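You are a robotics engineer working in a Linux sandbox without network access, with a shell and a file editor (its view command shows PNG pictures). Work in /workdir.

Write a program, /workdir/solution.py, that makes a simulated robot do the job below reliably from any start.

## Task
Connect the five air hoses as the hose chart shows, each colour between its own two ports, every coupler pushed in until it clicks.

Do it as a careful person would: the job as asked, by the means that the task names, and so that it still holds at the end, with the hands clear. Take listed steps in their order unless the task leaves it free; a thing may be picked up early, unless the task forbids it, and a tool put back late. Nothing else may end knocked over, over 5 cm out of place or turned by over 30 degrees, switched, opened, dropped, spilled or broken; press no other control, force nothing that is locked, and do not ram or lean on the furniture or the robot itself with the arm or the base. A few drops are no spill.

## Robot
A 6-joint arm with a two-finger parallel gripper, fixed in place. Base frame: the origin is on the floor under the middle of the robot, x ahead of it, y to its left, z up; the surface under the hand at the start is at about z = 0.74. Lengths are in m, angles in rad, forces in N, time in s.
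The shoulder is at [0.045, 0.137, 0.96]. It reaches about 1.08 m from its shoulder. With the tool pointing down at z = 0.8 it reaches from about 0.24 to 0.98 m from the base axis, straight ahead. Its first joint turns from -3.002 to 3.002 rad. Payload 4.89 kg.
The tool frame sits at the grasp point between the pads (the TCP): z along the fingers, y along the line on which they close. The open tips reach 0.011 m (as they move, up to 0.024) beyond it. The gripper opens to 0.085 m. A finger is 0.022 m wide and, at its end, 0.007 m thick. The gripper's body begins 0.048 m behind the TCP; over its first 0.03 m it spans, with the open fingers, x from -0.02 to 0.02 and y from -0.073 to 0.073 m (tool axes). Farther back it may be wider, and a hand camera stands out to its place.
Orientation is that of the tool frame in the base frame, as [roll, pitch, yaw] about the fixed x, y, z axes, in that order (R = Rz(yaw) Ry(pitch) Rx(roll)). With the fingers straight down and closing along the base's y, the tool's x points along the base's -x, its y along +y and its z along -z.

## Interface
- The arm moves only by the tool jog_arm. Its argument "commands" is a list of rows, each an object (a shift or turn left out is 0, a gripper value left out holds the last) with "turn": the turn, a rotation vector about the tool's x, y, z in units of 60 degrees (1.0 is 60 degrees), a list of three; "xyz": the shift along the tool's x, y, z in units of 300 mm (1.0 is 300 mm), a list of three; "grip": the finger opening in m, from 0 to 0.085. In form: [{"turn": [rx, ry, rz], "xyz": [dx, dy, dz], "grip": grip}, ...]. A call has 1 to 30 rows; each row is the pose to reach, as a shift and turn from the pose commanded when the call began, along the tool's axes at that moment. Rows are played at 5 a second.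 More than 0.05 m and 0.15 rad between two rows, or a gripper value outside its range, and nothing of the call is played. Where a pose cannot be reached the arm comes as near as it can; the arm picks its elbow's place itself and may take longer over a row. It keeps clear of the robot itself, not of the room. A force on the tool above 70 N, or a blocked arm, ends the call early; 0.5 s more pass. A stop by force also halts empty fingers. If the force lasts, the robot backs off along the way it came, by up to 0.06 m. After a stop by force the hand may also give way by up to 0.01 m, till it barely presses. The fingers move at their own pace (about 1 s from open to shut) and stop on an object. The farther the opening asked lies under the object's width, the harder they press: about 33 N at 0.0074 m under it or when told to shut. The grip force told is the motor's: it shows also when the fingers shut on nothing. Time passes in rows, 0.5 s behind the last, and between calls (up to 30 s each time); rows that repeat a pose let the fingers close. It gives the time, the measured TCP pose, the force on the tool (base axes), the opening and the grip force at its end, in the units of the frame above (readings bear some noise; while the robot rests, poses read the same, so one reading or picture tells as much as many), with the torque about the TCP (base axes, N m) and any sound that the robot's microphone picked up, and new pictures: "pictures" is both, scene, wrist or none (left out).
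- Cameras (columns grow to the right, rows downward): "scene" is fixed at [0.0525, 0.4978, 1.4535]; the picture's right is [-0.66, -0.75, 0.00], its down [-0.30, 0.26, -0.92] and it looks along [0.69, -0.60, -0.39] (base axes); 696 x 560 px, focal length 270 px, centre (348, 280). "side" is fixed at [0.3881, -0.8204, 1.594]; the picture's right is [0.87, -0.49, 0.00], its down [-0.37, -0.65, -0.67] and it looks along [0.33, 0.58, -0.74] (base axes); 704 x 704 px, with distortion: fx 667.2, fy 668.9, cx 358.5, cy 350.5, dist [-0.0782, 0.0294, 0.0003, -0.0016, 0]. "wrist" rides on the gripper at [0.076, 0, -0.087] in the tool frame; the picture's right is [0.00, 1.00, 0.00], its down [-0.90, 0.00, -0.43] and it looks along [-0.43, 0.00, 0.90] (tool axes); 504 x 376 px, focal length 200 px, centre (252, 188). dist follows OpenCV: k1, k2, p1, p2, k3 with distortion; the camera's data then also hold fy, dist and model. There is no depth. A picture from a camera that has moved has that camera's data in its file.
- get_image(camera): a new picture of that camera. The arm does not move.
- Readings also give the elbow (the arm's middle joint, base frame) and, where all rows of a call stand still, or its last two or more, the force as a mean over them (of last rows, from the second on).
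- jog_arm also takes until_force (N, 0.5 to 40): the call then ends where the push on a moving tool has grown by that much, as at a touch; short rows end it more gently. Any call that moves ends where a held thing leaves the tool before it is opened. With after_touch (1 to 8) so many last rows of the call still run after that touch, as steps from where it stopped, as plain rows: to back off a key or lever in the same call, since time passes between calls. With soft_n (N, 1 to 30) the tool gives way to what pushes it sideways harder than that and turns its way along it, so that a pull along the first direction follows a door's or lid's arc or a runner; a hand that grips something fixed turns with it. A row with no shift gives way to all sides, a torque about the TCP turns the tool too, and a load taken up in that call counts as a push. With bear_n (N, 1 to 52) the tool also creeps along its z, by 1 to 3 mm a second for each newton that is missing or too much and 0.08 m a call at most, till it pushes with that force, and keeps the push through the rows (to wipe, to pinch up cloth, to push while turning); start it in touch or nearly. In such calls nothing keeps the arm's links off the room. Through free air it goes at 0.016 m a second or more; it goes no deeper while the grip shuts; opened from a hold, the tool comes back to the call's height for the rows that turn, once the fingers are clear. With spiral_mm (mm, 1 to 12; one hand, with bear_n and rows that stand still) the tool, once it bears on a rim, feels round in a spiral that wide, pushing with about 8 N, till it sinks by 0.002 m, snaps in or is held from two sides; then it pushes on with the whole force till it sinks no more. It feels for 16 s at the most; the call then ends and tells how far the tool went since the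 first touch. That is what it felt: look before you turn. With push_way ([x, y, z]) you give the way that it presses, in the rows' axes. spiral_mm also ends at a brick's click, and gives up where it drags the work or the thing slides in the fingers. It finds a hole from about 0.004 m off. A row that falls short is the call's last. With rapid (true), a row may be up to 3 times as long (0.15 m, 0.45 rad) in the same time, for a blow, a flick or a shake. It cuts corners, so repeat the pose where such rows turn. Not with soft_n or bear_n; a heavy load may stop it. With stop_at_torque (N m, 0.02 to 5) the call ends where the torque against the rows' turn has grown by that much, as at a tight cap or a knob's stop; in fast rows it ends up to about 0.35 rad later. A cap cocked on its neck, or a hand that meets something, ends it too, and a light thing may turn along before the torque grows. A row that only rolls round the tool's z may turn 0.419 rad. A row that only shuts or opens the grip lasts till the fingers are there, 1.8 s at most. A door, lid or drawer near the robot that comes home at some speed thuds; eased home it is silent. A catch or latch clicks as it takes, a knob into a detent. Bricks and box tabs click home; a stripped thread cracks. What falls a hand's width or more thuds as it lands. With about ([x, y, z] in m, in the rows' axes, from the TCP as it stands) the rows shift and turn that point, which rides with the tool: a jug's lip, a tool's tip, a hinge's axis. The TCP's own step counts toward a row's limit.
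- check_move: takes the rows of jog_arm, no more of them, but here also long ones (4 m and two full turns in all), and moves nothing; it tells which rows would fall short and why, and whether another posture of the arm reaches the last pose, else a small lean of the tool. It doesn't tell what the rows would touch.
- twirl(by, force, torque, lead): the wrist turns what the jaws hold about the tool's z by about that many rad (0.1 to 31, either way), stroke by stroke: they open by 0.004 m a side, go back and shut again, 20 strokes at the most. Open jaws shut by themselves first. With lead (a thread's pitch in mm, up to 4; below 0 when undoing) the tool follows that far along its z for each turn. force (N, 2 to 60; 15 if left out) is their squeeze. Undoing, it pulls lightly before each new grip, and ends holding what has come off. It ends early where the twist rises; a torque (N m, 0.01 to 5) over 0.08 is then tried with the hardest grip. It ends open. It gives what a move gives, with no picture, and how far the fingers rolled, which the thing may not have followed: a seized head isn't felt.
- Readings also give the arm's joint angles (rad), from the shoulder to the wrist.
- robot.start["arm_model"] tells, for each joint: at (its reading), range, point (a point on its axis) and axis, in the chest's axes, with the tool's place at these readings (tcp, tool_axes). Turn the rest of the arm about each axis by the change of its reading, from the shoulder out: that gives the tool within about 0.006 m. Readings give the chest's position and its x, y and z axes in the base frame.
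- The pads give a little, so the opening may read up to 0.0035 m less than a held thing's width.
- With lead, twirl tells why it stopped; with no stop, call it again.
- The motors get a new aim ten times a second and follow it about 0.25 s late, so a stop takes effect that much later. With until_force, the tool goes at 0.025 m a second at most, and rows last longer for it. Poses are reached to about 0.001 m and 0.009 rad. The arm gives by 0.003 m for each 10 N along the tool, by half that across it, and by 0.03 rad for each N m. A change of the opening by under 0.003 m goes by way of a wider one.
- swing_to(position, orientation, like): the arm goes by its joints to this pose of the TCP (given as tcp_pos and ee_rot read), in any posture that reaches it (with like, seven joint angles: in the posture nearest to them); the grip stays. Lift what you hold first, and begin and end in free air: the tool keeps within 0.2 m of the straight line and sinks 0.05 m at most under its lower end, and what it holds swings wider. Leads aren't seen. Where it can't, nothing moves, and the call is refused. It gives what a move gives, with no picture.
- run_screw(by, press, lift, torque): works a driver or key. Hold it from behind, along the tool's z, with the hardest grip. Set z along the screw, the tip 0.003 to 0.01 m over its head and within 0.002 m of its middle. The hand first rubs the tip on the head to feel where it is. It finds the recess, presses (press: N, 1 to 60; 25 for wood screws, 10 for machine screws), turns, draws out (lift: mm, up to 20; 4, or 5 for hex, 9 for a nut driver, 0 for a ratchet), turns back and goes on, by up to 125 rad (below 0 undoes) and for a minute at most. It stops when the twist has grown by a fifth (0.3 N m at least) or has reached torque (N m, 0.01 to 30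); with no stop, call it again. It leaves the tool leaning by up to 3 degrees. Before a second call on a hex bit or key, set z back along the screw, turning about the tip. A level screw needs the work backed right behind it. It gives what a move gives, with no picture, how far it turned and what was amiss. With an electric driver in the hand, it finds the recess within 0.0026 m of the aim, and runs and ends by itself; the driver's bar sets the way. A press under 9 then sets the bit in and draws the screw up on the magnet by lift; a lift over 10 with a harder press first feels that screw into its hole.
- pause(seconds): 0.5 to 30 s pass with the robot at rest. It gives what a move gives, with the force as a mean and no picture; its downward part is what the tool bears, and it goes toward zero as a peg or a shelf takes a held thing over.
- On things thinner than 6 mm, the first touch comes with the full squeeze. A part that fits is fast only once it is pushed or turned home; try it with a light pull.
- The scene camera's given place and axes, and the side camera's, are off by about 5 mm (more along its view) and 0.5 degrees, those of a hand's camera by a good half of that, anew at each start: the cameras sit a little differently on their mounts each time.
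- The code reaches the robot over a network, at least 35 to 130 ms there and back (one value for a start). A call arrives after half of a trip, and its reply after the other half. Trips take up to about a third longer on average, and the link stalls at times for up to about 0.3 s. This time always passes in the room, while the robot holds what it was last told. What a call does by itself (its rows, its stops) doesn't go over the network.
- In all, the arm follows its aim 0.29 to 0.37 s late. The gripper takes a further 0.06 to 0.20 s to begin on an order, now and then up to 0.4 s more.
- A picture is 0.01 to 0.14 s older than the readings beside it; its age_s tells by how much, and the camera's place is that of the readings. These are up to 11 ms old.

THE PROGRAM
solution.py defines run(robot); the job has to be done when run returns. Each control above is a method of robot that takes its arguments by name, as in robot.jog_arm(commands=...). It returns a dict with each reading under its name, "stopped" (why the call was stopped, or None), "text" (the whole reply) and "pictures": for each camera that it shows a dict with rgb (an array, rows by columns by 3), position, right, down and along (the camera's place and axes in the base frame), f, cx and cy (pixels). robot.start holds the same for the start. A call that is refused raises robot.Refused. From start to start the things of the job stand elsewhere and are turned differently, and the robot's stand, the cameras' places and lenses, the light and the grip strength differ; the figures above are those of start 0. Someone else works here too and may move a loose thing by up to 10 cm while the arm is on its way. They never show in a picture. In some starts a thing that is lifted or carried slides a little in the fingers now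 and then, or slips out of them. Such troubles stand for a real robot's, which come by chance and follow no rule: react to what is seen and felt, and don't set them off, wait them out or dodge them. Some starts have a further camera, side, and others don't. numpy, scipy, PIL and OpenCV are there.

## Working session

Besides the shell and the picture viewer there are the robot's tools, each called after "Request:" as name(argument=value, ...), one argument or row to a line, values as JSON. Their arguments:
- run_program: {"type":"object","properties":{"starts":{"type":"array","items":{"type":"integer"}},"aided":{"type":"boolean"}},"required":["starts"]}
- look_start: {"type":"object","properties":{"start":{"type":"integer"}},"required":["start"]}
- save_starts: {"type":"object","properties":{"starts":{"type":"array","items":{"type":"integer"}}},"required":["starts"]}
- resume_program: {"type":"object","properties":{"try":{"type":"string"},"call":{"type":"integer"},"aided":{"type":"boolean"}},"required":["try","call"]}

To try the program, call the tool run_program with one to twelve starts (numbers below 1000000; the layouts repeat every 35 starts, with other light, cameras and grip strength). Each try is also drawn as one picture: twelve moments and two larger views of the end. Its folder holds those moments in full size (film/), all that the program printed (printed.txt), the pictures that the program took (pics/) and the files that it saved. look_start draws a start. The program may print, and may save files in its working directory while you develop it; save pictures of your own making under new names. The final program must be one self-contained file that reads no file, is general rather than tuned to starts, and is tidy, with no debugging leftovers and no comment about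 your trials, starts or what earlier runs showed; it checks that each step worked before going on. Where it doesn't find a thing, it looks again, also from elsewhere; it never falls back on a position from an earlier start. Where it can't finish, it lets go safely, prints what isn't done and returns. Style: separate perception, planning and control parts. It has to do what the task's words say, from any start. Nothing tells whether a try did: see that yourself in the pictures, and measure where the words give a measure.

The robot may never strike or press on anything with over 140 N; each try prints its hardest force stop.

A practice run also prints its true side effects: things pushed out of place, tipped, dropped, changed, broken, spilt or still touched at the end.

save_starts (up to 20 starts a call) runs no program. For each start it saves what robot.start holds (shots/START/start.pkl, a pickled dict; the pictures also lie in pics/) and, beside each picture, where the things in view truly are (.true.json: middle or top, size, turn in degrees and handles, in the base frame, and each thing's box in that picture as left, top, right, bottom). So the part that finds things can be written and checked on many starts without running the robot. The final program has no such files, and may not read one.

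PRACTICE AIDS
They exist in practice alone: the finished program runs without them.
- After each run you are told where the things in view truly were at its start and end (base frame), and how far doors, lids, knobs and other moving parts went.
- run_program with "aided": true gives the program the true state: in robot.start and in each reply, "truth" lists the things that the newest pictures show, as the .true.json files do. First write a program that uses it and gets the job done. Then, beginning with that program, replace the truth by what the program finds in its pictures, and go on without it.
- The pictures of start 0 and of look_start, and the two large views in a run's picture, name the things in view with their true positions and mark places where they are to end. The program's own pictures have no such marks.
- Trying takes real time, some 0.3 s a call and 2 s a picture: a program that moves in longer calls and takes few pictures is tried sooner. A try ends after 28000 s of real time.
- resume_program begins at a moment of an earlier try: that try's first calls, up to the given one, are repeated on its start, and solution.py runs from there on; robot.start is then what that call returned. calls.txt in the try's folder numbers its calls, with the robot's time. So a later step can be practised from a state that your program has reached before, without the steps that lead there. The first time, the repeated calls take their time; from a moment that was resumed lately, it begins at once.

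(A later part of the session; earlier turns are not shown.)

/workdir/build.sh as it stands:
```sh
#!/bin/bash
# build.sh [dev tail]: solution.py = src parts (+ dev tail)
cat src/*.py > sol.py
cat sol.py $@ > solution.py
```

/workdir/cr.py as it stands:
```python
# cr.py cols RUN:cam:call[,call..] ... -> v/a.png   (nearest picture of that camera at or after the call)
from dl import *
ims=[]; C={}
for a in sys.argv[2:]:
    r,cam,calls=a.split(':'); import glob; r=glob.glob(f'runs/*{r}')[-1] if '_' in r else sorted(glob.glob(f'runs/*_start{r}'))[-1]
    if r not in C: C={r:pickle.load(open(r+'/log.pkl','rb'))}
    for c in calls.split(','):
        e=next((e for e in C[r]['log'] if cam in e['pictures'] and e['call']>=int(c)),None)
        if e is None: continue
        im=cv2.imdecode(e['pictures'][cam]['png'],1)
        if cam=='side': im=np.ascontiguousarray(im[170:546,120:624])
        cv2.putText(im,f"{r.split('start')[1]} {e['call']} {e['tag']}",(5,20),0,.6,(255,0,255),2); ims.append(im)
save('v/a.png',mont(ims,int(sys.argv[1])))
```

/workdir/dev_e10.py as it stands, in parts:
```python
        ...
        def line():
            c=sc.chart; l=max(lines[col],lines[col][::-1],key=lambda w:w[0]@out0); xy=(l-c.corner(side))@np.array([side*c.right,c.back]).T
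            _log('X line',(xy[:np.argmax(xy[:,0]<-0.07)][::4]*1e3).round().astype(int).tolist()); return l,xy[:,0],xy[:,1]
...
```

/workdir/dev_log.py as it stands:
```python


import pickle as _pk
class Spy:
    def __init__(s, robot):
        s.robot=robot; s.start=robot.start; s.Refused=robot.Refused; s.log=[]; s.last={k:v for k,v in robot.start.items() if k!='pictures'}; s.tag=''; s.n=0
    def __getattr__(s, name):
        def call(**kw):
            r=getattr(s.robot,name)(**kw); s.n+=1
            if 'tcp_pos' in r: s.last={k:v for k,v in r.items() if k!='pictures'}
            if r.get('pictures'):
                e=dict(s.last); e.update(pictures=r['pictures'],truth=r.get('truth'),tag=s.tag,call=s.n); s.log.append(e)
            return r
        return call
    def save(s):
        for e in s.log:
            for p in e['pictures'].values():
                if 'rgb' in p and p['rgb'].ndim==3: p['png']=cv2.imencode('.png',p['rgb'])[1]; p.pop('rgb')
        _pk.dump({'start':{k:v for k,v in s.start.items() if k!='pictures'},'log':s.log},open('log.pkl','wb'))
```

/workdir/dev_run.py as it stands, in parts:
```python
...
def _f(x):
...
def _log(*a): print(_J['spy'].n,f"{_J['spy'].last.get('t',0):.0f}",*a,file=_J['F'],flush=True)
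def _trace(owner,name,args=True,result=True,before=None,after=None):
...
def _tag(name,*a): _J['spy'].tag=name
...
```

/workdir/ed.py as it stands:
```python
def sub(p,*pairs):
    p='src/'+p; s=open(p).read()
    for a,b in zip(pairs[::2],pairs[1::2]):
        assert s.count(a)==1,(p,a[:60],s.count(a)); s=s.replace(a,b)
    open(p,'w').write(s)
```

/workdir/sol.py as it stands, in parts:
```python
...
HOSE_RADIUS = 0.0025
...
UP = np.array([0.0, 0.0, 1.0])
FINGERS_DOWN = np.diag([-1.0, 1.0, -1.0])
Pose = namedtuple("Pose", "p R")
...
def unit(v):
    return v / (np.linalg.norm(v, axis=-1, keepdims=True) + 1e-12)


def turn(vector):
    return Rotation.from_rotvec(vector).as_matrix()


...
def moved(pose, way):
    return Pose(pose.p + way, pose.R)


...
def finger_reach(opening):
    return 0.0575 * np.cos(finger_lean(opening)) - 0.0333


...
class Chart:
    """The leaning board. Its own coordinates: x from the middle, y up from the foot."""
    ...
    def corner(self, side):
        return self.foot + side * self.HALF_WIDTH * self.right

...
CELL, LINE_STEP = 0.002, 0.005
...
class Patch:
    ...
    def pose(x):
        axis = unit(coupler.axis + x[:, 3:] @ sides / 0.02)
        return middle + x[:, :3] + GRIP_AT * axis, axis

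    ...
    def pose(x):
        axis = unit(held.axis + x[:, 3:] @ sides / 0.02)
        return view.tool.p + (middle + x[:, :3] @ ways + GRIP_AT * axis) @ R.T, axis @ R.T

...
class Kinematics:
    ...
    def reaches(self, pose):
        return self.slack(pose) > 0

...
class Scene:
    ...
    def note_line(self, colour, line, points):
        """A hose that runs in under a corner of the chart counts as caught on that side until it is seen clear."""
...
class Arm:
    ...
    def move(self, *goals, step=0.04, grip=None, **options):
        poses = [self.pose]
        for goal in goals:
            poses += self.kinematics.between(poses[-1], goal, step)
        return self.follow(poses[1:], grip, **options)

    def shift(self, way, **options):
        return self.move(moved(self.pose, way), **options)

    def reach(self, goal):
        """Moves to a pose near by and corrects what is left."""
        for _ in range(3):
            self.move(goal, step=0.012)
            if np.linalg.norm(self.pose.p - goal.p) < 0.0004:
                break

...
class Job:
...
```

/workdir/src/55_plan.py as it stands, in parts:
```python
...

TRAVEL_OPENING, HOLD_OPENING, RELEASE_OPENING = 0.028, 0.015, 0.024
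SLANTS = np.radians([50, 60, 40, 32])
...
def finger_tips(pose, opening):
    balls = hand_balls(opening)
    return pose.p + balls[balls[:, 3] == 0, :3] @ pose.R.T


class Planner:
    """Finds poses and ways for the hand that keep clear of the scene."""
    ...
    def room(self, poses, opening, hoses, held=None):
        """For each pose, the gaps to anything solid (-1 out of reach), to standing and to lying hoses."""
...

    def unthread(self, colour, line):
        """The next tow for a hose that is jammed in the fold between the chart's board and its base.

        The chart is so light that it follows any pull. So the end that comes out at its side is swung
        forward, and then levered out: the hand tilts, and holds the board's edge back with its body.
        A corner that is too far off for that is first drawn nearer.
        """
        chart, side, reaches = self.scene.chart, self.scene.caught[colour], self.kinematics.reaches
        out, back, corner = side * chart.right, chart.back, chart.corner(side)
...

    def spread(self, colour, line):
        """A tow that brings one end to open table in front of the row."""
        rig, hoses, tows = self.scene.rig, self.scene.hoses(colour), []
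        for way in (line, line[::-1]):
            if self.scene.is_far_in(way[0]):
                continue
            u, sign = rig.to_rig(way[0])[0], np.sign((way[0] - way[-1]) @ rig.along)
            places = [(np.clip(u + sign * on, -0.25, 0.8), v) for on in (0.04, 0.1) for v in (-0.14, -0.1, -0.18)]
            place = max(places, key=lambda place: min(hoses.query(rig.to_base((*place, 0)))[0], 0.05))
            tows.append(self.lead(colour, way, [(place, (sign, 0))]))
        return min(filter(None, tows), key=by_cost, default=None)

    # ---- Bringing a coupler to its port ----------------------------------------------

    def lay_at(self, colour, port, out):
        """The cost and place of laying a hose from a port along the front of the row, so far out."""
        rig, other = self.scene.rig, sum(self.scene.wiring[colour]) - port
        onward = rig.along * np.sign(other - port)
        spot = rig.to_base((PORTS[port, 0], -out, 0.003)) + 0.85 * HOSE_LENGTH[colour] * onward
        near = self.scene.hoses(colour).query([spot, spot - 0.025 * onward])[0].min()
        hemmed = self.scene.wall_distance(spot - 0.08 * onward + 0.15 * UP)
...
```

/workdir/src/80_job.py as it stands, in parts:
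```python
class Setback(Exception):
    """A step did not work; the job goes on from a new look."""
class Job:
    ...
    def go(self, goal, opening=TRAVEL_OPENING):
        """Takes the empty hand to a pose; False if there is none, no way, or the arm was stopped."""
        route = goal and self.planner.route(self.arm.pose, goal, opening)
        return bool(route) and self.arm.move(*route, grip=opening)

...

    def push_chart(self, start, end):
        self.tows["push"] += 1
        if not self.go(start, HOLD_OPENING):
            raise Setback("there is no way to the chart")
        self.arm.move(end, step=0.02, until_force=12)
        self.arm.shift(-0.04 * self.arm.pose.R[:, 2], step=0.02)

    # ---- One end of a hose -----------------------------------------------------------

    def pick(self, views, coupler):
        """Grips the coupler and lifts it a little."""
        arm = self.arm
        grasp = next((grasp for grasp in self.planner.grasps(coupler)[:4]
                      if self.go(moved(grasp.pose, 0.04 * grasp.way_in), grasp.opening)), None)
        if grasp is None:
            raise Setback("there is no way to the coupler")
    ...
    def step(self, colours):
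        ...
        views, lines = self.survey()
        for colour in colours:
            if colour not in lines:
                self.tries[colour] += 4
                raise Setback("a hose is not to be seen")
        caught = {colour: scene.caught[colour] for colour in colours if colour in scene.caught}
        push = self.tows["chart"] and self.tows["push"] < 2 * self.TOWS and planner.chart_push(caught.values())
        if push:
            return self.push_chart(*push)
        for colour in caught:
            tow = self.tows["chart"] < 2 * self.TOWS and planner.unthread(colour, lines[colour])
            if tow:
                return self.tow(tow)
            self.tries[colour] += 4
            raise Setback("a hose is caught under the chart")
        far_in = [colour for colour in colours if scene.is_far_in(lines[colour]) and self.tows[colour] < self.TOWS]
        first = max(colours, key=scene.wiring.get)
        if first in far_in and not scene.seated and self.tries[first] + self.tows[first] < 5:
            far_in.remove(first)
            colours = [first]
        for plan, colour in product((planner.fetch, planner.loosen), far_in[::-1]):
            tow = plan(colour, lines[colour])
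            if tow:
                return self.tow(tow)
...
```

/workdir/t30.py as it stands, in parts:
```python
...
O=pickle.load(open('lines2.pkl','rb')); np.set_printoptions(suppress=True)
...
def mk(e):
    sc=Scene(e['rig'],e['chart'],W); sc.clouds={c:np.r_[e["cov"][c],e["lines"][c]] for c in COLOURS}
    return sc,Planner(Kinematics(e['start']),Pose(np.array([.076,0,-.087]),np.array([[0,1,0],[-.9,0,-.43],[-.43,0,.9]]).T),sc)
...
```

View /workdir/v/a.png

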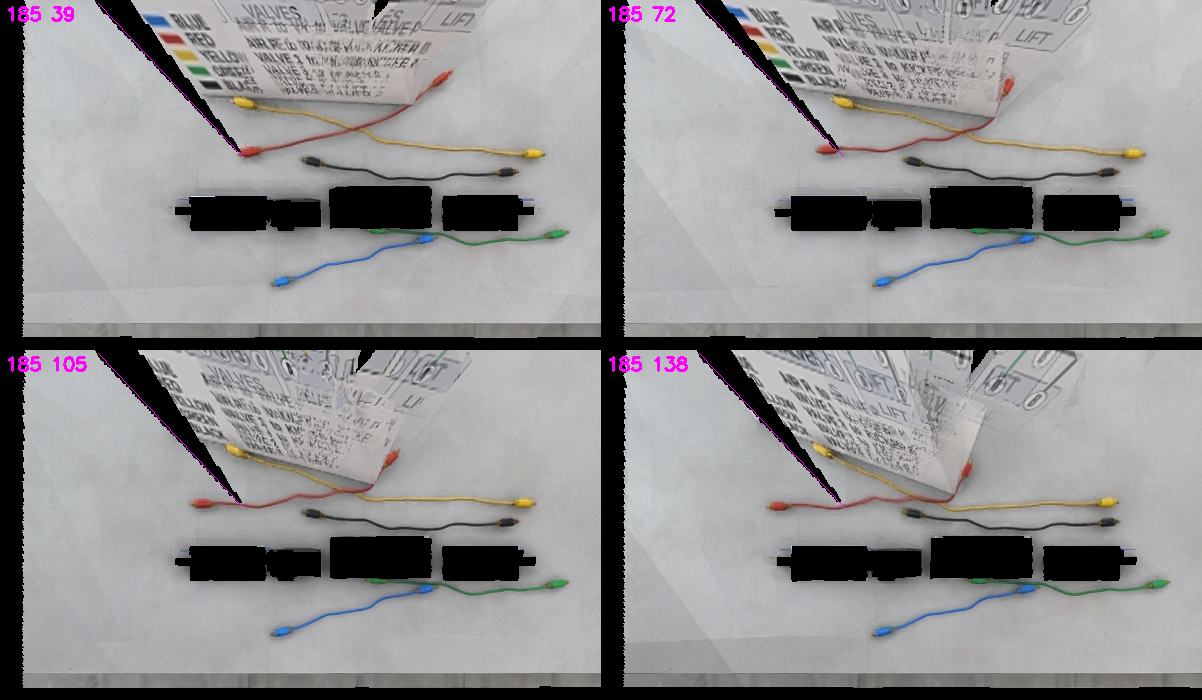

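```bash
cd /workdir && python3 - <<'E'
from ed import sub
s=open('src/55_plan.py').read()
a=s.index('    def unthread(self'); b=s.index('    def spread(self')
s=s[:a]+s[b:]
a=s.index('    # ---- Bringing a coupler to its port')
s=s[:a]+'''    # ---- Pushing with the finger tips ------------------------------------------------

    def push(self, start, end):
        """The poses that take the lowest edge of the fingers down to start and on to end, or None."""
        pivot, hoses = unit(np.cross(start - self.kinematics.shoulder, UP)), self.scene.hoses()
        for lean, aside, spin in product((0.5, 0.7, 0.9), (0, 0.3, -0.3), (0, 1.4, -1.4, 2.4, -2.4)):
            R = turn(aside * UP) @ turn(lean * pivot) @ turn(spin * UP) @ FINGERS_DOWN
            tips = finger_tips(Pose(np.zeros(3), R), PUSH_OPENING)
            edge = np.r_[finger_reach(PUSH_OPENING) * R[:2, 2], tips[:, 2].min()]
            poses = [Pose(place - edge, R) for place in (start + 0.03 * UP, start, end)]
            if self.kinematics.reaches(poses[-1]) and np.min(self.room(poses[:2], PUSH_OPENING, hoses)) > 0.003:
                return poses
        return None

    def chart_push(self, spared):
        """The longest push that sets the chart back toward its place, sparing some sides; or None."""
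        chart, home = self.scene.chart, self.scene.chart_at_first
        places = [place for place in (-0.85, -0.6, -0.35, 0.35, 0.6, 0.85) if np.sign(place) not in spared]
        ways = [(chart.corner(place) + 0.022 * UP, share * (home.corner(place) - chart.corner(place)))
                for place, share in product(places, (1, 0.8, 0.6))]
        pushes = (self.push(start - 0.02 * chart.back, start + way + 0.003 * chart.back)
                  for start, way in sorted(ways, key=lambda option: -option[1] @ chart.back) if way @ chart.back > 0.015)
        return next(filter(None, pushes), None)

'''+s[a:]+'''class Jam:
    """Plans for a hose that is jammed in the fold between the chart's board and its base.

    The chart is so light that it follows any pull. So the end that comes out at its side is brought
    forward and then levered out: the hand tilts, and holds the board's edge back with its body.
    """

    def __init__(self, planner, colour, line):
        chart, side = planner.scene.chart, planner.scene.caught[colour]
        self.planner, self.colour, self.table = planner, colour, planner.scene.rig.table
        self.out, self.back, self.corner = side * chart.right, chart.back, chart.corner(side)
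        self.line = max(line, line[::-1], key=lambda way: way[0] @ self.out)
        self.x, self.y = x, y = np.array([self.out, self.back]) @ (self.line - self.corner).T
        self.fold = np.argmax((x < 0) & (y < 0) & (np.hypot(x, y) < 0.08))
        self.stubs = np.hypot(x, np.minimum(y, 0)) * (np.arange(len(line)) < self.fold)

    def place(self, x, y, height):
        return np.r_[(self.corner + x * self.out + y * self.back)[:2], self.table + height]

    def stroke(self, stub):
        """The levering poses for a pinch so far from the corner, or None if they are out of reach."""
        upright = np.array([self.out, np.cross(self.out, UP), -UP]).T
        for roll in (0.05, 0.1, 0.15, 0.2):
            path = []
            for tilt in (0.15, 0.3, 0.45, 0.6):
                R = turn(tilt * np.cross(self.out, UP)) @ turn(roll * np.cross(self.back, UP)) @ upright
                tips = self.place(max(stub, 0.01 + 0.085 * np.sin(tilt)), 0.014 + 0.05 * roll, 0.004 + 0.012 * tilt)
                path.append(Pose(tips - finger_reach(2 * HOSE_RADIUS) * R[:, 2], R))
            if all(map(self.planner.kinematics.reaches, path)):
                return path + [moved(path[-1], 0.008 * self.out - 0.03 * self.back)]
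        return None

    def lever(self):
        def path_of(index, pose):
            path = pose.R[:, 0] @ (self.line[index] - self.line[self.fold]) > 0 and self.stroke(self.stubs[index])
            return path and [moved(pose, 0.004 * UP)] + path

        beside = (self.stubs > 0.018) & (self.stubs < 0.045) & (self.y < 0.028)
        return self.planner.tow(self.colour, self.line, np.where(beside, 40 * self.stubs, np.inf), path_of, -np.inf)

    def draw(self):
        """A tow of the end into line with the fold; or further, to draw a corner that is out of reach nearer."""
        slant, extra = (0.15, -0.003) if self.stroke(0.025) else (2.5, 0.05)

        def path_of(index, pose):
            end = self.line[self.fold] + (LINE_STEP * (self.fold - index) + extra) * unit(self.out - slant * self.back)
            return [moved(pose, 0.005 * UP + way) for way in (0, end - self.line[index])]

        return self.planner.tow(self.colour, self.line, np.where(self.stubs > 0.015, -5 * self.stubs, np.inf), path_of)

    def rake(self):
        """A push that sweeps an end which cannot be pinched out from beside the chart."""
        starts = [(x, y + gap) for x, y in zip(self.x[self.fold::-1], self.y[self.fold::-1]) if x > 0.025 and y > 0.01
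                  for gap in (0.025, 0.035)]
        pushes = (self.planner.push(self.place(x, y, 0.0015), self.place(x + 0.01, -0.005, 0.0015)) for x, y in starts)
        return next(filter(None, pushes), None)


'''
open('src/55_plan.py','w').write(s)
sub('55_plan.py','TRAVEL_OPENING, HOLD_OPENING, RELEASE_OPENING = 0.028, 0.015, 0.024','TRAVEL_OPENING, HOLD_OPENING, RELEASE_OPENING, PUSH_OPENING = 0.028, 0.015, 0.024, 0.002')
s=open('src/80_job.py').read()
a=s.index('    def push_chart'); b=s.index('    # ---- One end of a hose')
s=s[:a]+'''    def push(self, poses):
        """Pushes something along the table with the shut fingers."""
        self.tows["push"] += 1
        if not self.go(poses[0], PUSH_OPENING):
            raise Setback("there is no way to begin the push")
        self.arm.move(*poses[1:], step=0.02, until_force=8)
        self.arm.shift(-0.05 * self.arm.pose.R[:, 2], step=0.02)

    def free_hose(self, colour, line):
        """Takes the next step to get a hose out from under the chart."""
        jam, hopeful = Jam(self.planner, colour, line), self.tows["chart"] < 2 * self.TOWS
        tow = hopeful and (jam.lever() or jam.draw())
        if tow:
            return self.tow(tow)
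        self.tows["chart"] += 1
        rake = hopeful and jam.rake()
        if rake:
            return self.push(rake)
        self.tries[colour] += 4
        raise Setback("a hose is caught under the chart")

'''+s[b:]
a=s.index('        for colour in caught:'); b=s.index('        far_in = [')
s=s[:a]+'''        for colour in caught:
            return self.free_hose(colour, lines[colour])
'''+s[b:]
s=s.replace('self.push_chart(*push)','self.push(push)')
open('src/80_job.py','w').write(s)
E
./build.sh; cat > t32.py <<'E'
from t30 import *
for k in (5,10,15):
    e=O[k]; rig=e['rig']; sc,P=mk(e); col='red' if k==10 else 'black'; L=e['lines'][col]; ch=sc.chart; sc.note_line(col,L,e['cov'][col])
    side=sc.caught[col]; out=ch.right*side; c=ch.foot+.21*out; A=np.array([out,ch.back,UP])
    F=lambda p:(A@(p-c)*1e3).round().astype(int).tolist()
    D=lambda T:T and (float(round(T.cost,2)),T.radius,F(T.point),(A@T.pose.R[:,2]).round(2),len(T.path),F(T.path[-1].p),(A@T.path[-1].R[:,2]).round(2))
    S=lambda p:p and ([F(q.p+finger_reach(.002)*q.R[:,2]) for q in p[1:]],(A@p[0].R[:,2]).round(2),(A@p[0].R[:,0]).round(2))
    t=time.time(); J=Jam(P,col,L); print(k,D(J.lever()),D(J.draw()),S(J.rake()),round(time.time()-t))
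    for sl,dd in ((.28,0),(0,0),(-.4,1),(-2,1)):
        d=(0.017*out-0.045*ch.back)*(k==10)*dd; sc.chart=Chart(ch.foot+d,ch.yaw)
        L3=max(L,L[::-1],key=lambda w:w[0]@out).copy(); xy=(L3-c)@A.T; f=np.argmax(xy[:,1]<0); L3[:f]=L3[f]+np.arange(f,0,-1)[:,None]*.005*unit(out+sl*ch.back)
        sc.clouds[col]=L3+d; J=Jam(P,col,L3+d); print('   lever',sl,D(J.lever() or J.draw()))
    for ang in (-0.15,0.15,0.3):
        n=Chart(ch.foot,ch.yaw+side*ang); n=Chart(n.foot+ch.corner(side*np.sign(ang))-n.corner(side*np.sign(ang)),n.yaw); sc.chart=n; t=time.time(); print('  push',ang,S(P.chart_push([])),round(time.time()-t))
E
python3 t32.py
```

```text
5 None (0.45, 0.0075, [91, 91, 5], array([ 0.29,  0.41, -0.87]), 2, [121, -29, 35], array([ 0.29,  0.41, -0.87])) ([[27, 83, 6], [37, -5, 6]], array([-0.11,  0.47, -0.88]), array([-0.95,  0.22,  0.23])) 1
   lever 0.28 (1.5, 0.0025, [30, 18, 0], array([-0.02,  0.08, -1.  ]), 6, [52, -15, 29], array([ 0.56,  0.05, -0.82]))
   lever 0 (0.93, 0.0025, [22, -2, 0], array([ 0.,  0., -1.]), 6, [52, -15, 29], array([ 0.56,  0.05, -0.82]))
   lever -0.4 (1.28, 0.0025, [18, -27, 0], array([ 0.,  0., -1.]), 6, [52, -15, 29], array([ 0.56,  0.05, -0.82]))
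   lever -2 (-0.53, 0.0025, [9, -105, 0], array([ 0.,  0., -1.]), 2, [22, -82, 27], array([ 0.,  0., -1.]))
  push -0.15 ([[-39, -78, 28], [-31, 3, 28]], array([ 0.  ,  0.48, -0.88]), array([ 0.24, -0.85, -0.46])) 0
  push 0.15 ([[-381, -78, 28], [-389, 3, 28]], array([-0.18,  0.44, -0.88]), array([ 0.2 , -0.86, -0.47])) 0
  push 0.3 ([[-365, -134, 28], [-389, 3, 28]], array([-0.18,  0.44, -0.88]), array([ 0.2 , -0.86, -0.47])) 0
10 None None ([[25, 68, 6], [35, -5, 6]], array([-0.05,  0.64, -0.76]), array([0.99, 0.16, 0.07])) 1
   lever 0.28 None
   lever 0 None
   lever -0.4 (1.88, 0.0025, [31, -57, 0], array([ 0.03,  0.07, -1.  ]), 6, [69, -58, 29], array([ 0.56,  0.1 , -0.82]))
   lever -2 None
  push -0.15 ([[-39, -78, 28], [-31, 3, 28]], array([ 0.09,  0.47, -0.88]), array([ 0.08, -0.88, -0.47])) 0
  push 0.15 ([[-381, -78, 28], [-389, 3, 28]], array([-0.1 ,  0.47, -0.88]), array([ 0.03, -0.88, -0.47])) 0
  push 0.3 ([[-365, -134, 28], [-389, 3, 28]], array([-0.09,  0.47, -0.88]), array([ 0.03, -0.88, -0.47])) 0
15 None (-0.43, 0.0075, [87, 61, 6], array([ 0.,  0., -1.]), 2, [101, -19, 34], array([ 0.,  0., -1.])) ([[25, 61, 4], [35, -5, 4]], array([-0.2 ,  0.43, -0.88]), array([-0.91, -0.42,  0.  ])) 0
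   lever 0.28 (1.29, 0.0025, [32, 14, 0], array([ 0.,  0., -1.]), 6, [53, -12, 29], array([ 0.56,  0.15, -0.82]))
   lever 0 (1.0, 0.0025, [25, -3, 0], array([ 0.,  0., -1.]), 6, [53, -12, 29], array([ 0.56,  0.15, -0.82]))
   lever -0.4 (1.15, 0.0025, [11, -20, 0], array([ 0.,  0., -1.]), 6, [53, -12, 29], array([ 0.56,  0.15, -0.82]))
   lever -2 None
  push -0.15 ([[-39, -78, 28], [-31, 3, 28]], array([-0.26,  0.4 , -0.88]), array([ 0.2 , -0.87, -0.46])) 0
  push 0.15 ([[-329, -70, 33], [-336, 3, 33]], array([-0.57,  0.54, -0.62]), array([ 0.02, -0.74, -0.67])) 0
  push 0.3 ([[-315, -118, 32], [-337, 3, 32]], array([-0.58,  0.52, -0.62]), array([-0.8 , -0.52,  0.31])) 0
```

```bash
cd /workdir && python3 - <<'E'
from ed import sub
s=open('src/55_plan.py').read()
a=s.index('    def draw(self)'); b=s.index('    def rake(self')
s=s[:a]+'''    def draw(self):
        """A tow of the end into line with the fold; on the way it draws a corner that is too far off nearer."""
        toward, pull = unit(0.3 * self.out - self.back), 0 if self.stroke(0.025) else 0.045

        def path_of(index, pose):
            stub, start = LINE_STEP * (self.fold - index), self.line[index] - self.line[self.fold]
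            stops = [start] + [(stub + pull) * toward] * bool(pull) + [pull * toward + stub * self.out - 0.012 * self.back]
            return [moved(pose, stop - start + 0.006 * UP) for stop in stops]

        return self.planner.tow(self.colour, self.line, np.where(self.stubs > 0.015, -5 * self.stubs, np.inf), path_of)

'''+s[b:]
open('src/55_plan.py','w').write(s)
sub('55_plan.py','self.place(x + 0.01, -0.005, 0.0015)','self.place(x + 0.01, -0.03, 0.0015)')
E
cat > dev_e11.py <<'E'
def patch():
    def stop(self,*a): _log('X free, done'); raise KeyboardInterrupt
    Job.begin_hose=stop
    Planner.fetch=stop
    _trace(Job,'push',False,False,before=lambda n,*a:(_tag(n),_log('PUSH',_f(a[0]))),after=_side)
    fh=Job.free_hose
    def free_hose(self,colour,line):
        J=Jam(self.planner,colour,line); n=np.argmax(J.x<-0.06)
        _log('X line',colour,(np.c_[J.x,J.y][:n:4]*1e3).round().astype(int).tolist(),'corner',((J.corner-self.scene.chart_at_first.corner(self.scene.caught[colour]))@np.array([J.out,J.back]).T*1e3).round())
        return fh(self,colour,line)
    Job.free_hose=free_hose
E
./build.sh dev_log.py dev_e11.py dev_run.py; python3 t32.py | grep -v push | sed -n 6,10p
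```

```text
10 None None ([[25, 68, 6], [35, -30, 6]], array([-0.05,  0.64, -0.76]), array([0.99, 0.16, 0.07])) 1
   lever 0.28 None
   lever 0 None
   lever -0.4 (1.88, 0.0025, [31, -57, 0], array([ 0.03,  0.07, -1.  ]), 6, [69, -58, 29], array([ 0.56,  0.1 , -0.82]))
   lever -2 None
```

Request:
run_program(
  starts=[145,150,155],
  aided=true,
)

```text
start 145: the program ran to its end; ended at 311 s after 118 calls; force stops 0; side effects: none; picture: runs/026_start145/film.png
truly, at the start (base frame, m): blue hose middle [0.626, -0.177, 0.744]; blue coupler middle [0.597, -0.026, 0.747], turned -169.0 degrees; blue coupler middle [0.654, -0.328, 0.747], turned -169.0 degrees; red hose middle [0.821, -0.088, 0.745]; red coupler middle [0.854, 0.117, 0.747], turned 165.0 degrees; red coupler middle [0.785, -0.294, 0.748], turned -101.0 degrees; yellow hose middle [0.803, -0.155, 0.743]; yellow coupler middle [0.809, 0.138, 0.747], turned 175.0 degrees; yellow coupler middle [0.795, -0.449, 0.747], turned 174.0 degrees; green hose middle [0.6, -0.357, 0.744]; green coupler middle [0.549, -0.181, 0.747], turned -164.0 degrees; green coupler middle [0.65, -0.534, 0.747], turned -164.0 degrees; black hose middle [0.932, -0.187, 0.746]; black coupler middle [0.885, 0.005, 0.747], turned 178.0 degrees; black coupler middle [0.992, -0.374, 0.748], turned -76.0 degrees
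truly, at the end (base frame, m): blue hose middle [0.626, -0.177, 0.744]; blue coupler middle [0.597, -0.026, 0.747], turned -169.0 degrees; blue coupler middle [0.654, -0.328, 0.747], turned -169.0 degrees; red hose middle [0.821, -0.088, 0.745]; red coupler middle [0.854, 0.117, 0.747], turned 165.0 degrees; red coupler middle [0.785, -0.294, 0.748], turned -101.0 degrees; yellow hose middle [0.803, -0.155, 0.743]; yellow coupler middle [0.809, 0.138, 0.747], turned 175.0 degrees; green hose middle [0.6, -0.357, 0.744]; green coupler middle [0.549, -0.181, 0.747], turned -164.0 degrees; black hose middle [0.874, -0.202, 0.747]; black coupler middle [0.857, -0.017, 0.747], turned 165.0 degrees; hose chart middle [1.053, -0.09, 0.873], turned -108.0 degrees
ABORT

start 150: the program ran to its end; ended at 643 s after 390 calls; force stops 0; side effects: none; picture: runs/026_start150/film.png
truly, at the start (base frame, m): blue hose middle [0.679, -0.136, 0.744]; blue coupler middle [0.633, 0.01, 0.747], turned -162.0 degrees; blue coupler middle [0.72, -0.284, 0.747], turned -166.0 degrees; red hose middle [0.943, -0.129, 0.747]; red coupler middle [0.89, 0.072, 0.747], turned -168.0 degrees; red coupler middle [1.038, -0.311, 0.748], turned 37.0 degrees; yellow hose middle [0.928, -0.207, 0.743]; yellow coupler middle [0.987, 0.079, 0.747], turned 166.0 degrees; yellow coupler middle [0.887, -0.497, 0.747], turned 174.0 degrees; green hose middle [0.722, -0.361, 0.744]; green coupler middle [0.737, -0.179, 0.747], turned 178.0 degrees; green coupler middle [0.729, -0.543, 0.747], turned -167.0 degrees; black hose middle [0.849, -0.247, 0.744]; black coupler middle [0.873, -0.051, 0.747], turned 163.0 degrees; black coupler middle [0.851, -0.445, 0.747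], turned -178.0 degrees
truly, at the end (base frame, m): blue hose middle [0.679, -0.136, 0.744]; blue coupler middle [0.633, 0.01, 0.747], turned -162.0 degrees; blue coupler middle [0.72, -0.284, 0.747], turned -166.0 degrees; red hose middle [0.919, -0.127, 0.748]; red coupler middle [0.896, 0.076, 0.747], turned -8.0 degrees; red coupler middle [1.021, -0.276, 0.757], turned -97.0 degrees; yellow hose middle [0.874, -0.2, 0.743]; yellow coupler middle [0.952, 0.08, 0.747], turned 158.0 degrees; yellow coupler middle [0.874, -0.484, 0.747], turned -162.0 degrees; green hose middle [0.722, -0.361, 0.744]; green coupler middle [0.737, -0.179, 0.747], turned 178.0 degrees; green coupler middle [0.729, -0.543, 0.747], turned -167.0 degrees; black hose middle [0.841, -0.245, 0.744]; black coupler middle [0.885, -0.052, 0.747], turned 160.0 degrees; black coupler middle [0.814, -0.442, 0.747], turned 172.0 degrees
ABORT

start 155: the program ran to its end; ended at 295 s after 118 calls; force stops 0; side effects: none; picture: runs/026_start155/film.png
truly, at the start (base frame, m): blue hose middle [0.593, -0.229, 0.744]; blue coupler middle [0.618, -0.078, 0.747], turned 171.0 degrees; blue coupler middle [0.566, -0.381, 0.747], turned 171.0 degrees; red hose middle [0.849, -0.133, 0.745]; red coupler middle [0.867, 0.073, 0.747], turned 160.0 degrees; red coupler middle [0.868, -0.339, 0.747], turned -159.0 degrees; yellow hose middle [0.808, -0.328, 0.743]; yellow coupler middle [0.895, -0.049, 0.747], turned 152.0 degrees; yellow coupler middle [0.747, -0.614, 0.747], turned 164.0 degrees; green hose middle [0.635, -0.415, 0.744]; green coupler middle [0.624, -0.232, 0.747], turned -177.0 degrees; green coupler middle [0.643, -0.598, 0.747], turned -177.0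 degrees; black hose middle [0.899, -0.281, 0.746]; black coupler middle [0.945, -0.089, 0.747], turned -12.0 degrees; black coupler middle [0.846, -0.472, 0.747], turned 165.0 degrees
truly, at the end (base frame, m): blue hose middle [0.593, -0.229, 0.744]; blue coupler middle [0.618, -0.078, 0.747], turned 171.0 degrees; blue coupler middle [0.566, -0.381, 0.747], turned 171.0 degrees; red hose middle [0.842, -0.133, 0.745]; red coupler middle [0.867, 0.074, 0.747], turned 162.0 degrees; red coupler middle [0.829, -0.341, 0.747], turned -162.0 degrees; yellow hose middle [0.806, -0.329, 0.743]; yellow coupler middle [0.882, -0.046, 0.748], turned 69.0 degrees; yellow coupler middle [0.747, -0.615, 0.747], turned 163.0 degrees; green hose middle [0.635, -0.415, 0.744]; green coupler middle [0.624, -0.232, 0.747], turned -177.0 degrees; green coupler middle [0.643, -0.598, 0.747], turned -177.0 degrees; black hose middle [0.857, -0.249, 0.745]; black coupler middle [0.857, -0.06, 0.751], turned 14.0 degrees; black coupler middle [0.834, -0.444, 0.747], turned -178.0 degrees; hose chart middle [1.048, -0.381, 0.873], turned -74.0 degrees
ABORT
```

```bash
cd /workdir && for s in 145 155 150; do echo == $s; grep -E " X |TOW|PUSH| chart |SETBACK|FOLLOW" runs/026_start$s/log.txt | cut -c1-190 | head -42; done; python3 mo.py 026_start150:$(grep -E " lines " runs/026_start150/log.txt | head -8 | cut -d' ' -f1 | paste -sd,)
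```

```text
== 145
39 56 chart [0. 0. 0.] 0 {'black': np.float64(1.0)}
39 56 X line black [[103, 100], [86, 89], [69, 80], [51, 71], [33, 62], [15, 54], [-2, 46], [-16, 32], [-28, 16], [-39, 0], [-55, -12]] corner [0. 0.]
39 56 TOW [T(black 0.46 r0.0075 [491.3 265.6   7.5] z-0.87 to P([499.3 155.1  38.2]))]
72 113 chart [-16.  -11.1   0. ] -2 {'black': np.float64(1.0)}
72 113 X line black [[126, 21], [106, 24], [87, 21], [67, 21], [47, 22], [27, 23], [7, 20], [-10, 11], [-27, 2], [-45, -7]] corner [ 12. -19.]
72 113 TOW [T(black 1.40 r0.0025 [421.9 191.8   2.5] z-1.00 to P([436.  148.9  31.1]))]
105 168 chart [-103.6   15.2    0. ] 14 {'black': np.float64(1.0)}
105 168 PUSH [P([ 11.5 113.7  80.9]) P([ 11.5 113.7  50.9]) P([  8.6 287.   50.9])]
109 185 chart [-103.6   15.2    0. ] 14 {'black': np.float64(1.0)}
109 185 SETBACK a hose is not to be seen
112 206 chart [-103.6   15.2    0. ] 14 {'black': np.float64(1.0)}
112 206 SETBACK a hose is not to be seen
113 206 chart [-103.6   15.2    0. ] 14 {'black': np.float64(1.0)}
113 206 SETBACK a hose is not to be seen
114 206 chart [-103.6   15.2    0. ] 14 {'black': np.float64(1.0)}
114 206 SETBACK a hose is not to be seen
115 206 chart [-103.6   15.2    0. ] 14 {'black': np.float64(1.0)}
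115 206 SETBACK a hose is not to be seen
116 206 chart [-103.6   15.2    0. ] 14 {'black': np.float64(1.0)}
116 206 SETBACK a hose is not to be seen
== 155
39 55 chart [0. 0. 0.] 0 {'black': np.float64(-1.0)}
39 55 X line black [[107, 71], [90, 62], [72, 55], [54, 47], [35, 40], [16, 34], [-1, 24], [-16, 11], [-31, -2], [-47, -14]] corner [0. 0.]
39 55 TOW [T(black -0.45 r0.0075 [164.  216.6   7.5] z-1.00 to P([165.8 138.6  36.6]))]
72 108 chart [-9.2  9.7  0. ] 0 {'black': np.float64(-1.0)}
72 108 X line black [[128, 7], [109, 5], [89, 9], [69, 11], [49, 13], [29, 14], [9, 16], [-9, 12], [-25, 0], [-41, -11], [-60, -20]] corner [11. -8.]
72 108 TOW [T(black 1.30 r0.0025 [228.4 174.9   2.5] z-0.97 to P([213.7 142.   31. ]))]
105 159 chart [-106.   -19.5    0. ] -19 {'black': np.float64(-1.0)}
105 159 PUSH [P([577.6  78.7  79.9]) P([577.6  78.7  49.9]) P([588.1 253.   49.9])]
109 174 chart [-106.   -19.5    0. ] -19 {'black': np.float64(-1.0)}
109 174 SETBACK a hose is not to be seen
112 193 chart [-106.   -19.5    0. ] -19 {'black': np.float64(-1.0)}
112 193 SETBACK a hose is not to be seen
113 193 chart [-106.   -19.5    0. ] -19 {'black': np.float64(-1.0)}
113 193 SETBACK a hose is not to be seen
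114 193 chart [-106.   -19.5    0. ] -19 {'black': np.float64(-1.0)}
114 193 SETBACK a hose is not to be seen
115 193 chart [-106.   -19.5    0. ] -19 {'black': np.float64(-1.0)}
115 193 SETBACK a hose is not to be seen
116 193 chart [-106.   -19.5    0. ] -19 {'black': np.float64(-1.0)}
116 193 SETBACK a hose is not to be seen
== 150
39 58 chart [0. 0. 0.] 0 {'red': np.float64(1.0)}
39 58 X line red [[69, 70], [54, 57], [40, 43], [24, 33], [9, 20], [-5, 6], [-20, -7], [-37, -17], [-54, -27]] corner [0. 0.]
39 58 PUSH [P([455.5 249.6  58.3]) P([455.5 249.6  28.3]) P([461.  158.6  28.3])]
64 102 chart [-14.7  -5.7   0. ] -3 {'red': np.float64(1.0)}
64 102 X line red [[76, 0], [57, 3], [38, 8], [18, 10], [0, 11], [-15, -3], [-32, -12], [-51, -18]] corner [  2. -25.]
64 102 TOW [T(red 0.36 r0.0075 [483.8 176.8   7.5] z-0.99 to P([488.7 155.   39.8]))]
97 150 chart [-21.6 -16.    0. ] -4 {'red': np.float64(1.0)}
97 150 PUSH [P([149.8 171.6  80.4]) P([149.8 171.6  50.4]) P([141.8 211.1  50.4])]
122 189 chart [-15.7 -16.5   0. ] -5 {'red': np.float64(1.0)}
122 189 X line red [[76, -5], [57, 1], [37, 5], [18, 8], [0, 6], [-15, -7], [-32, -17], [-50, -25]] corner [ 11. -32.]
122 189 TOW [T(red 1.36 r0.0075 [489.7 164.2   7.5] z-0.99 to P([491.9 146.8  39.8]))]
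155 237 chart [-25.  -25.8   0. ] -7 {'red': np.float64(1.0)}
155 237 X line red [[72, 32], [52, 29], [33, 22], [15, 16], [0, 6], [-11, -11], [-25, -24], [-41, -35], [-59, -44]] corner [ 20. -45.]
155 237 TOW [T(red 2.18 r0.0075 [495.9 176.9   7.5] z-0.97 to P([506.2 130.9  38.2]))]
187 288 chart [-45.9 -45.3   0. ] -10 {'red': np.float64(1.0), 'yellow': np.float64(-1.0)}
187 288 X line red [[69, 39], [51, 29], [32, 24], [14, 16], [0, 3], [-10, -14], [-24, -27], [-43, -34]] corner [ 41. -72.]
187 288 TOW [T(red -0.13 r0.0075 [507.6 145.7   7.5] z-0.97 to P([513.9 103.2  36.6]))]
220 342 chart [-88.7 -38.5   0. ] -21 {'red': np.float64(1.0), 'yellow': np.float64(1.0), 'black': np.float64(1.0)}
220 342 PUSH [P([143.7 135.5  80.5]) P([143.7 135.5  50.5]) P([142.8 210.8  50.5])]
245 383 chart [-53.6 -52.5   0. ] -22 {'red': np.float64(1.0)}
245 383 X line red [[-26, 66], [-17, 48], [-10, 31], [-10, 11], [-11, -9], [-23, -23], [-39, -35], [-56, -45]] corner [  49. -113.]
245 383 SETBACK a hose is caught under the chart
267 419 chart [-61.2 -50.3   0. ] -25 {'red': np.float64(1.0), 'yellow': np.float64(1.0), 'black': np.float64(1.0)}
267 419 X line black [[190, 107], [176, 94], [159, 83], [144, 71], [128, 59], [110, 49], [92, 40], [77, 27], [64, 13], [45, 5], [26, -1], [7, -7], [-12, -14], [-31, -20], [-50, -26]] corner 
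267 419 PUSH [P([485.6  71.   59. ]) P([485.6  71.   29. ]) P([458.7  -2.4  29. ])]
292 459 chart [-57.1 -51.6   0. ] -23 {'red': np.float64(1.0)}
292 459 X line red [[-25, 74], [-18, 56], [-12, 38], [-11, 18], [-11, -2], [-22, -16], [-39, -27], [-55, -38]] corner [  50. -120.]
292 459 SETBACK a hose is caught under the chart
314 492 chart [-56.8 -51.9   0. ] -23 {'red': np.float64(1.0)}
314 492 X line red [[-26, 68], [-19, 50], [-13, 32], [-12, 12], [-11, -8], [-27, -19], [-43, -31]] corner [  50. -119.]
314 492 SETBACK a hose is caught under the chart
336 527 chart [-52.8 -52.9   0. ] -22 {'red': np.float64(1.0)}
336 527 PUSH [P([382.4  68.   81.2]) P([382.4  68.   51.2]) P([391.2 199.   51.2])]
340 540 chart [-52.8 -52.9   0. ] -22 {'red': np.float64(1.0)}
340 540 SETBACK a hose is not to be seen
364 599 chart [  2.4 -45.4   0. ] -13 {'red': np.float64(1.0)}
364 599 PUSH [P([400.4 141.9  81.2]) P([400.4 141.9  51.2]) P([390.8 199.1  51.2])]
389 640 chart [ 18.9 -44.4   0. ] -10 {}
389 640 X free, done
```

View /workdir/v/a.png

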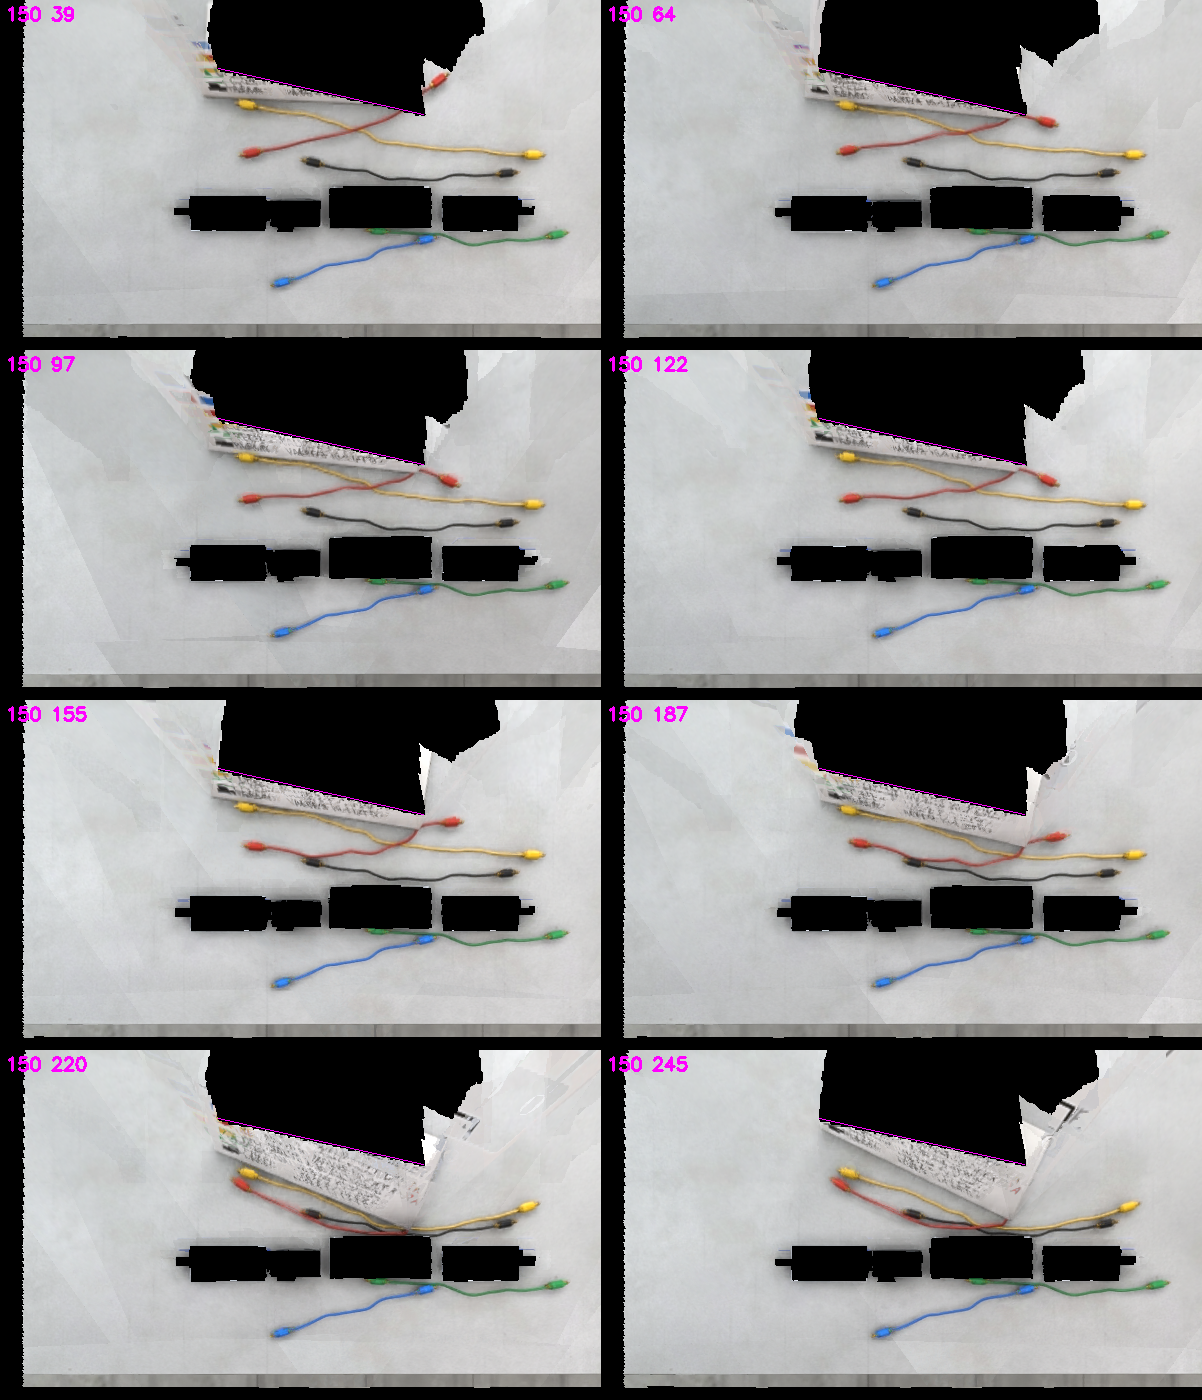

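```bash
cd /workdir && python3 cr.py 3 026_start145:side:80,106,117 026_start155:side:80,106,117
```

```text
(no output)
```

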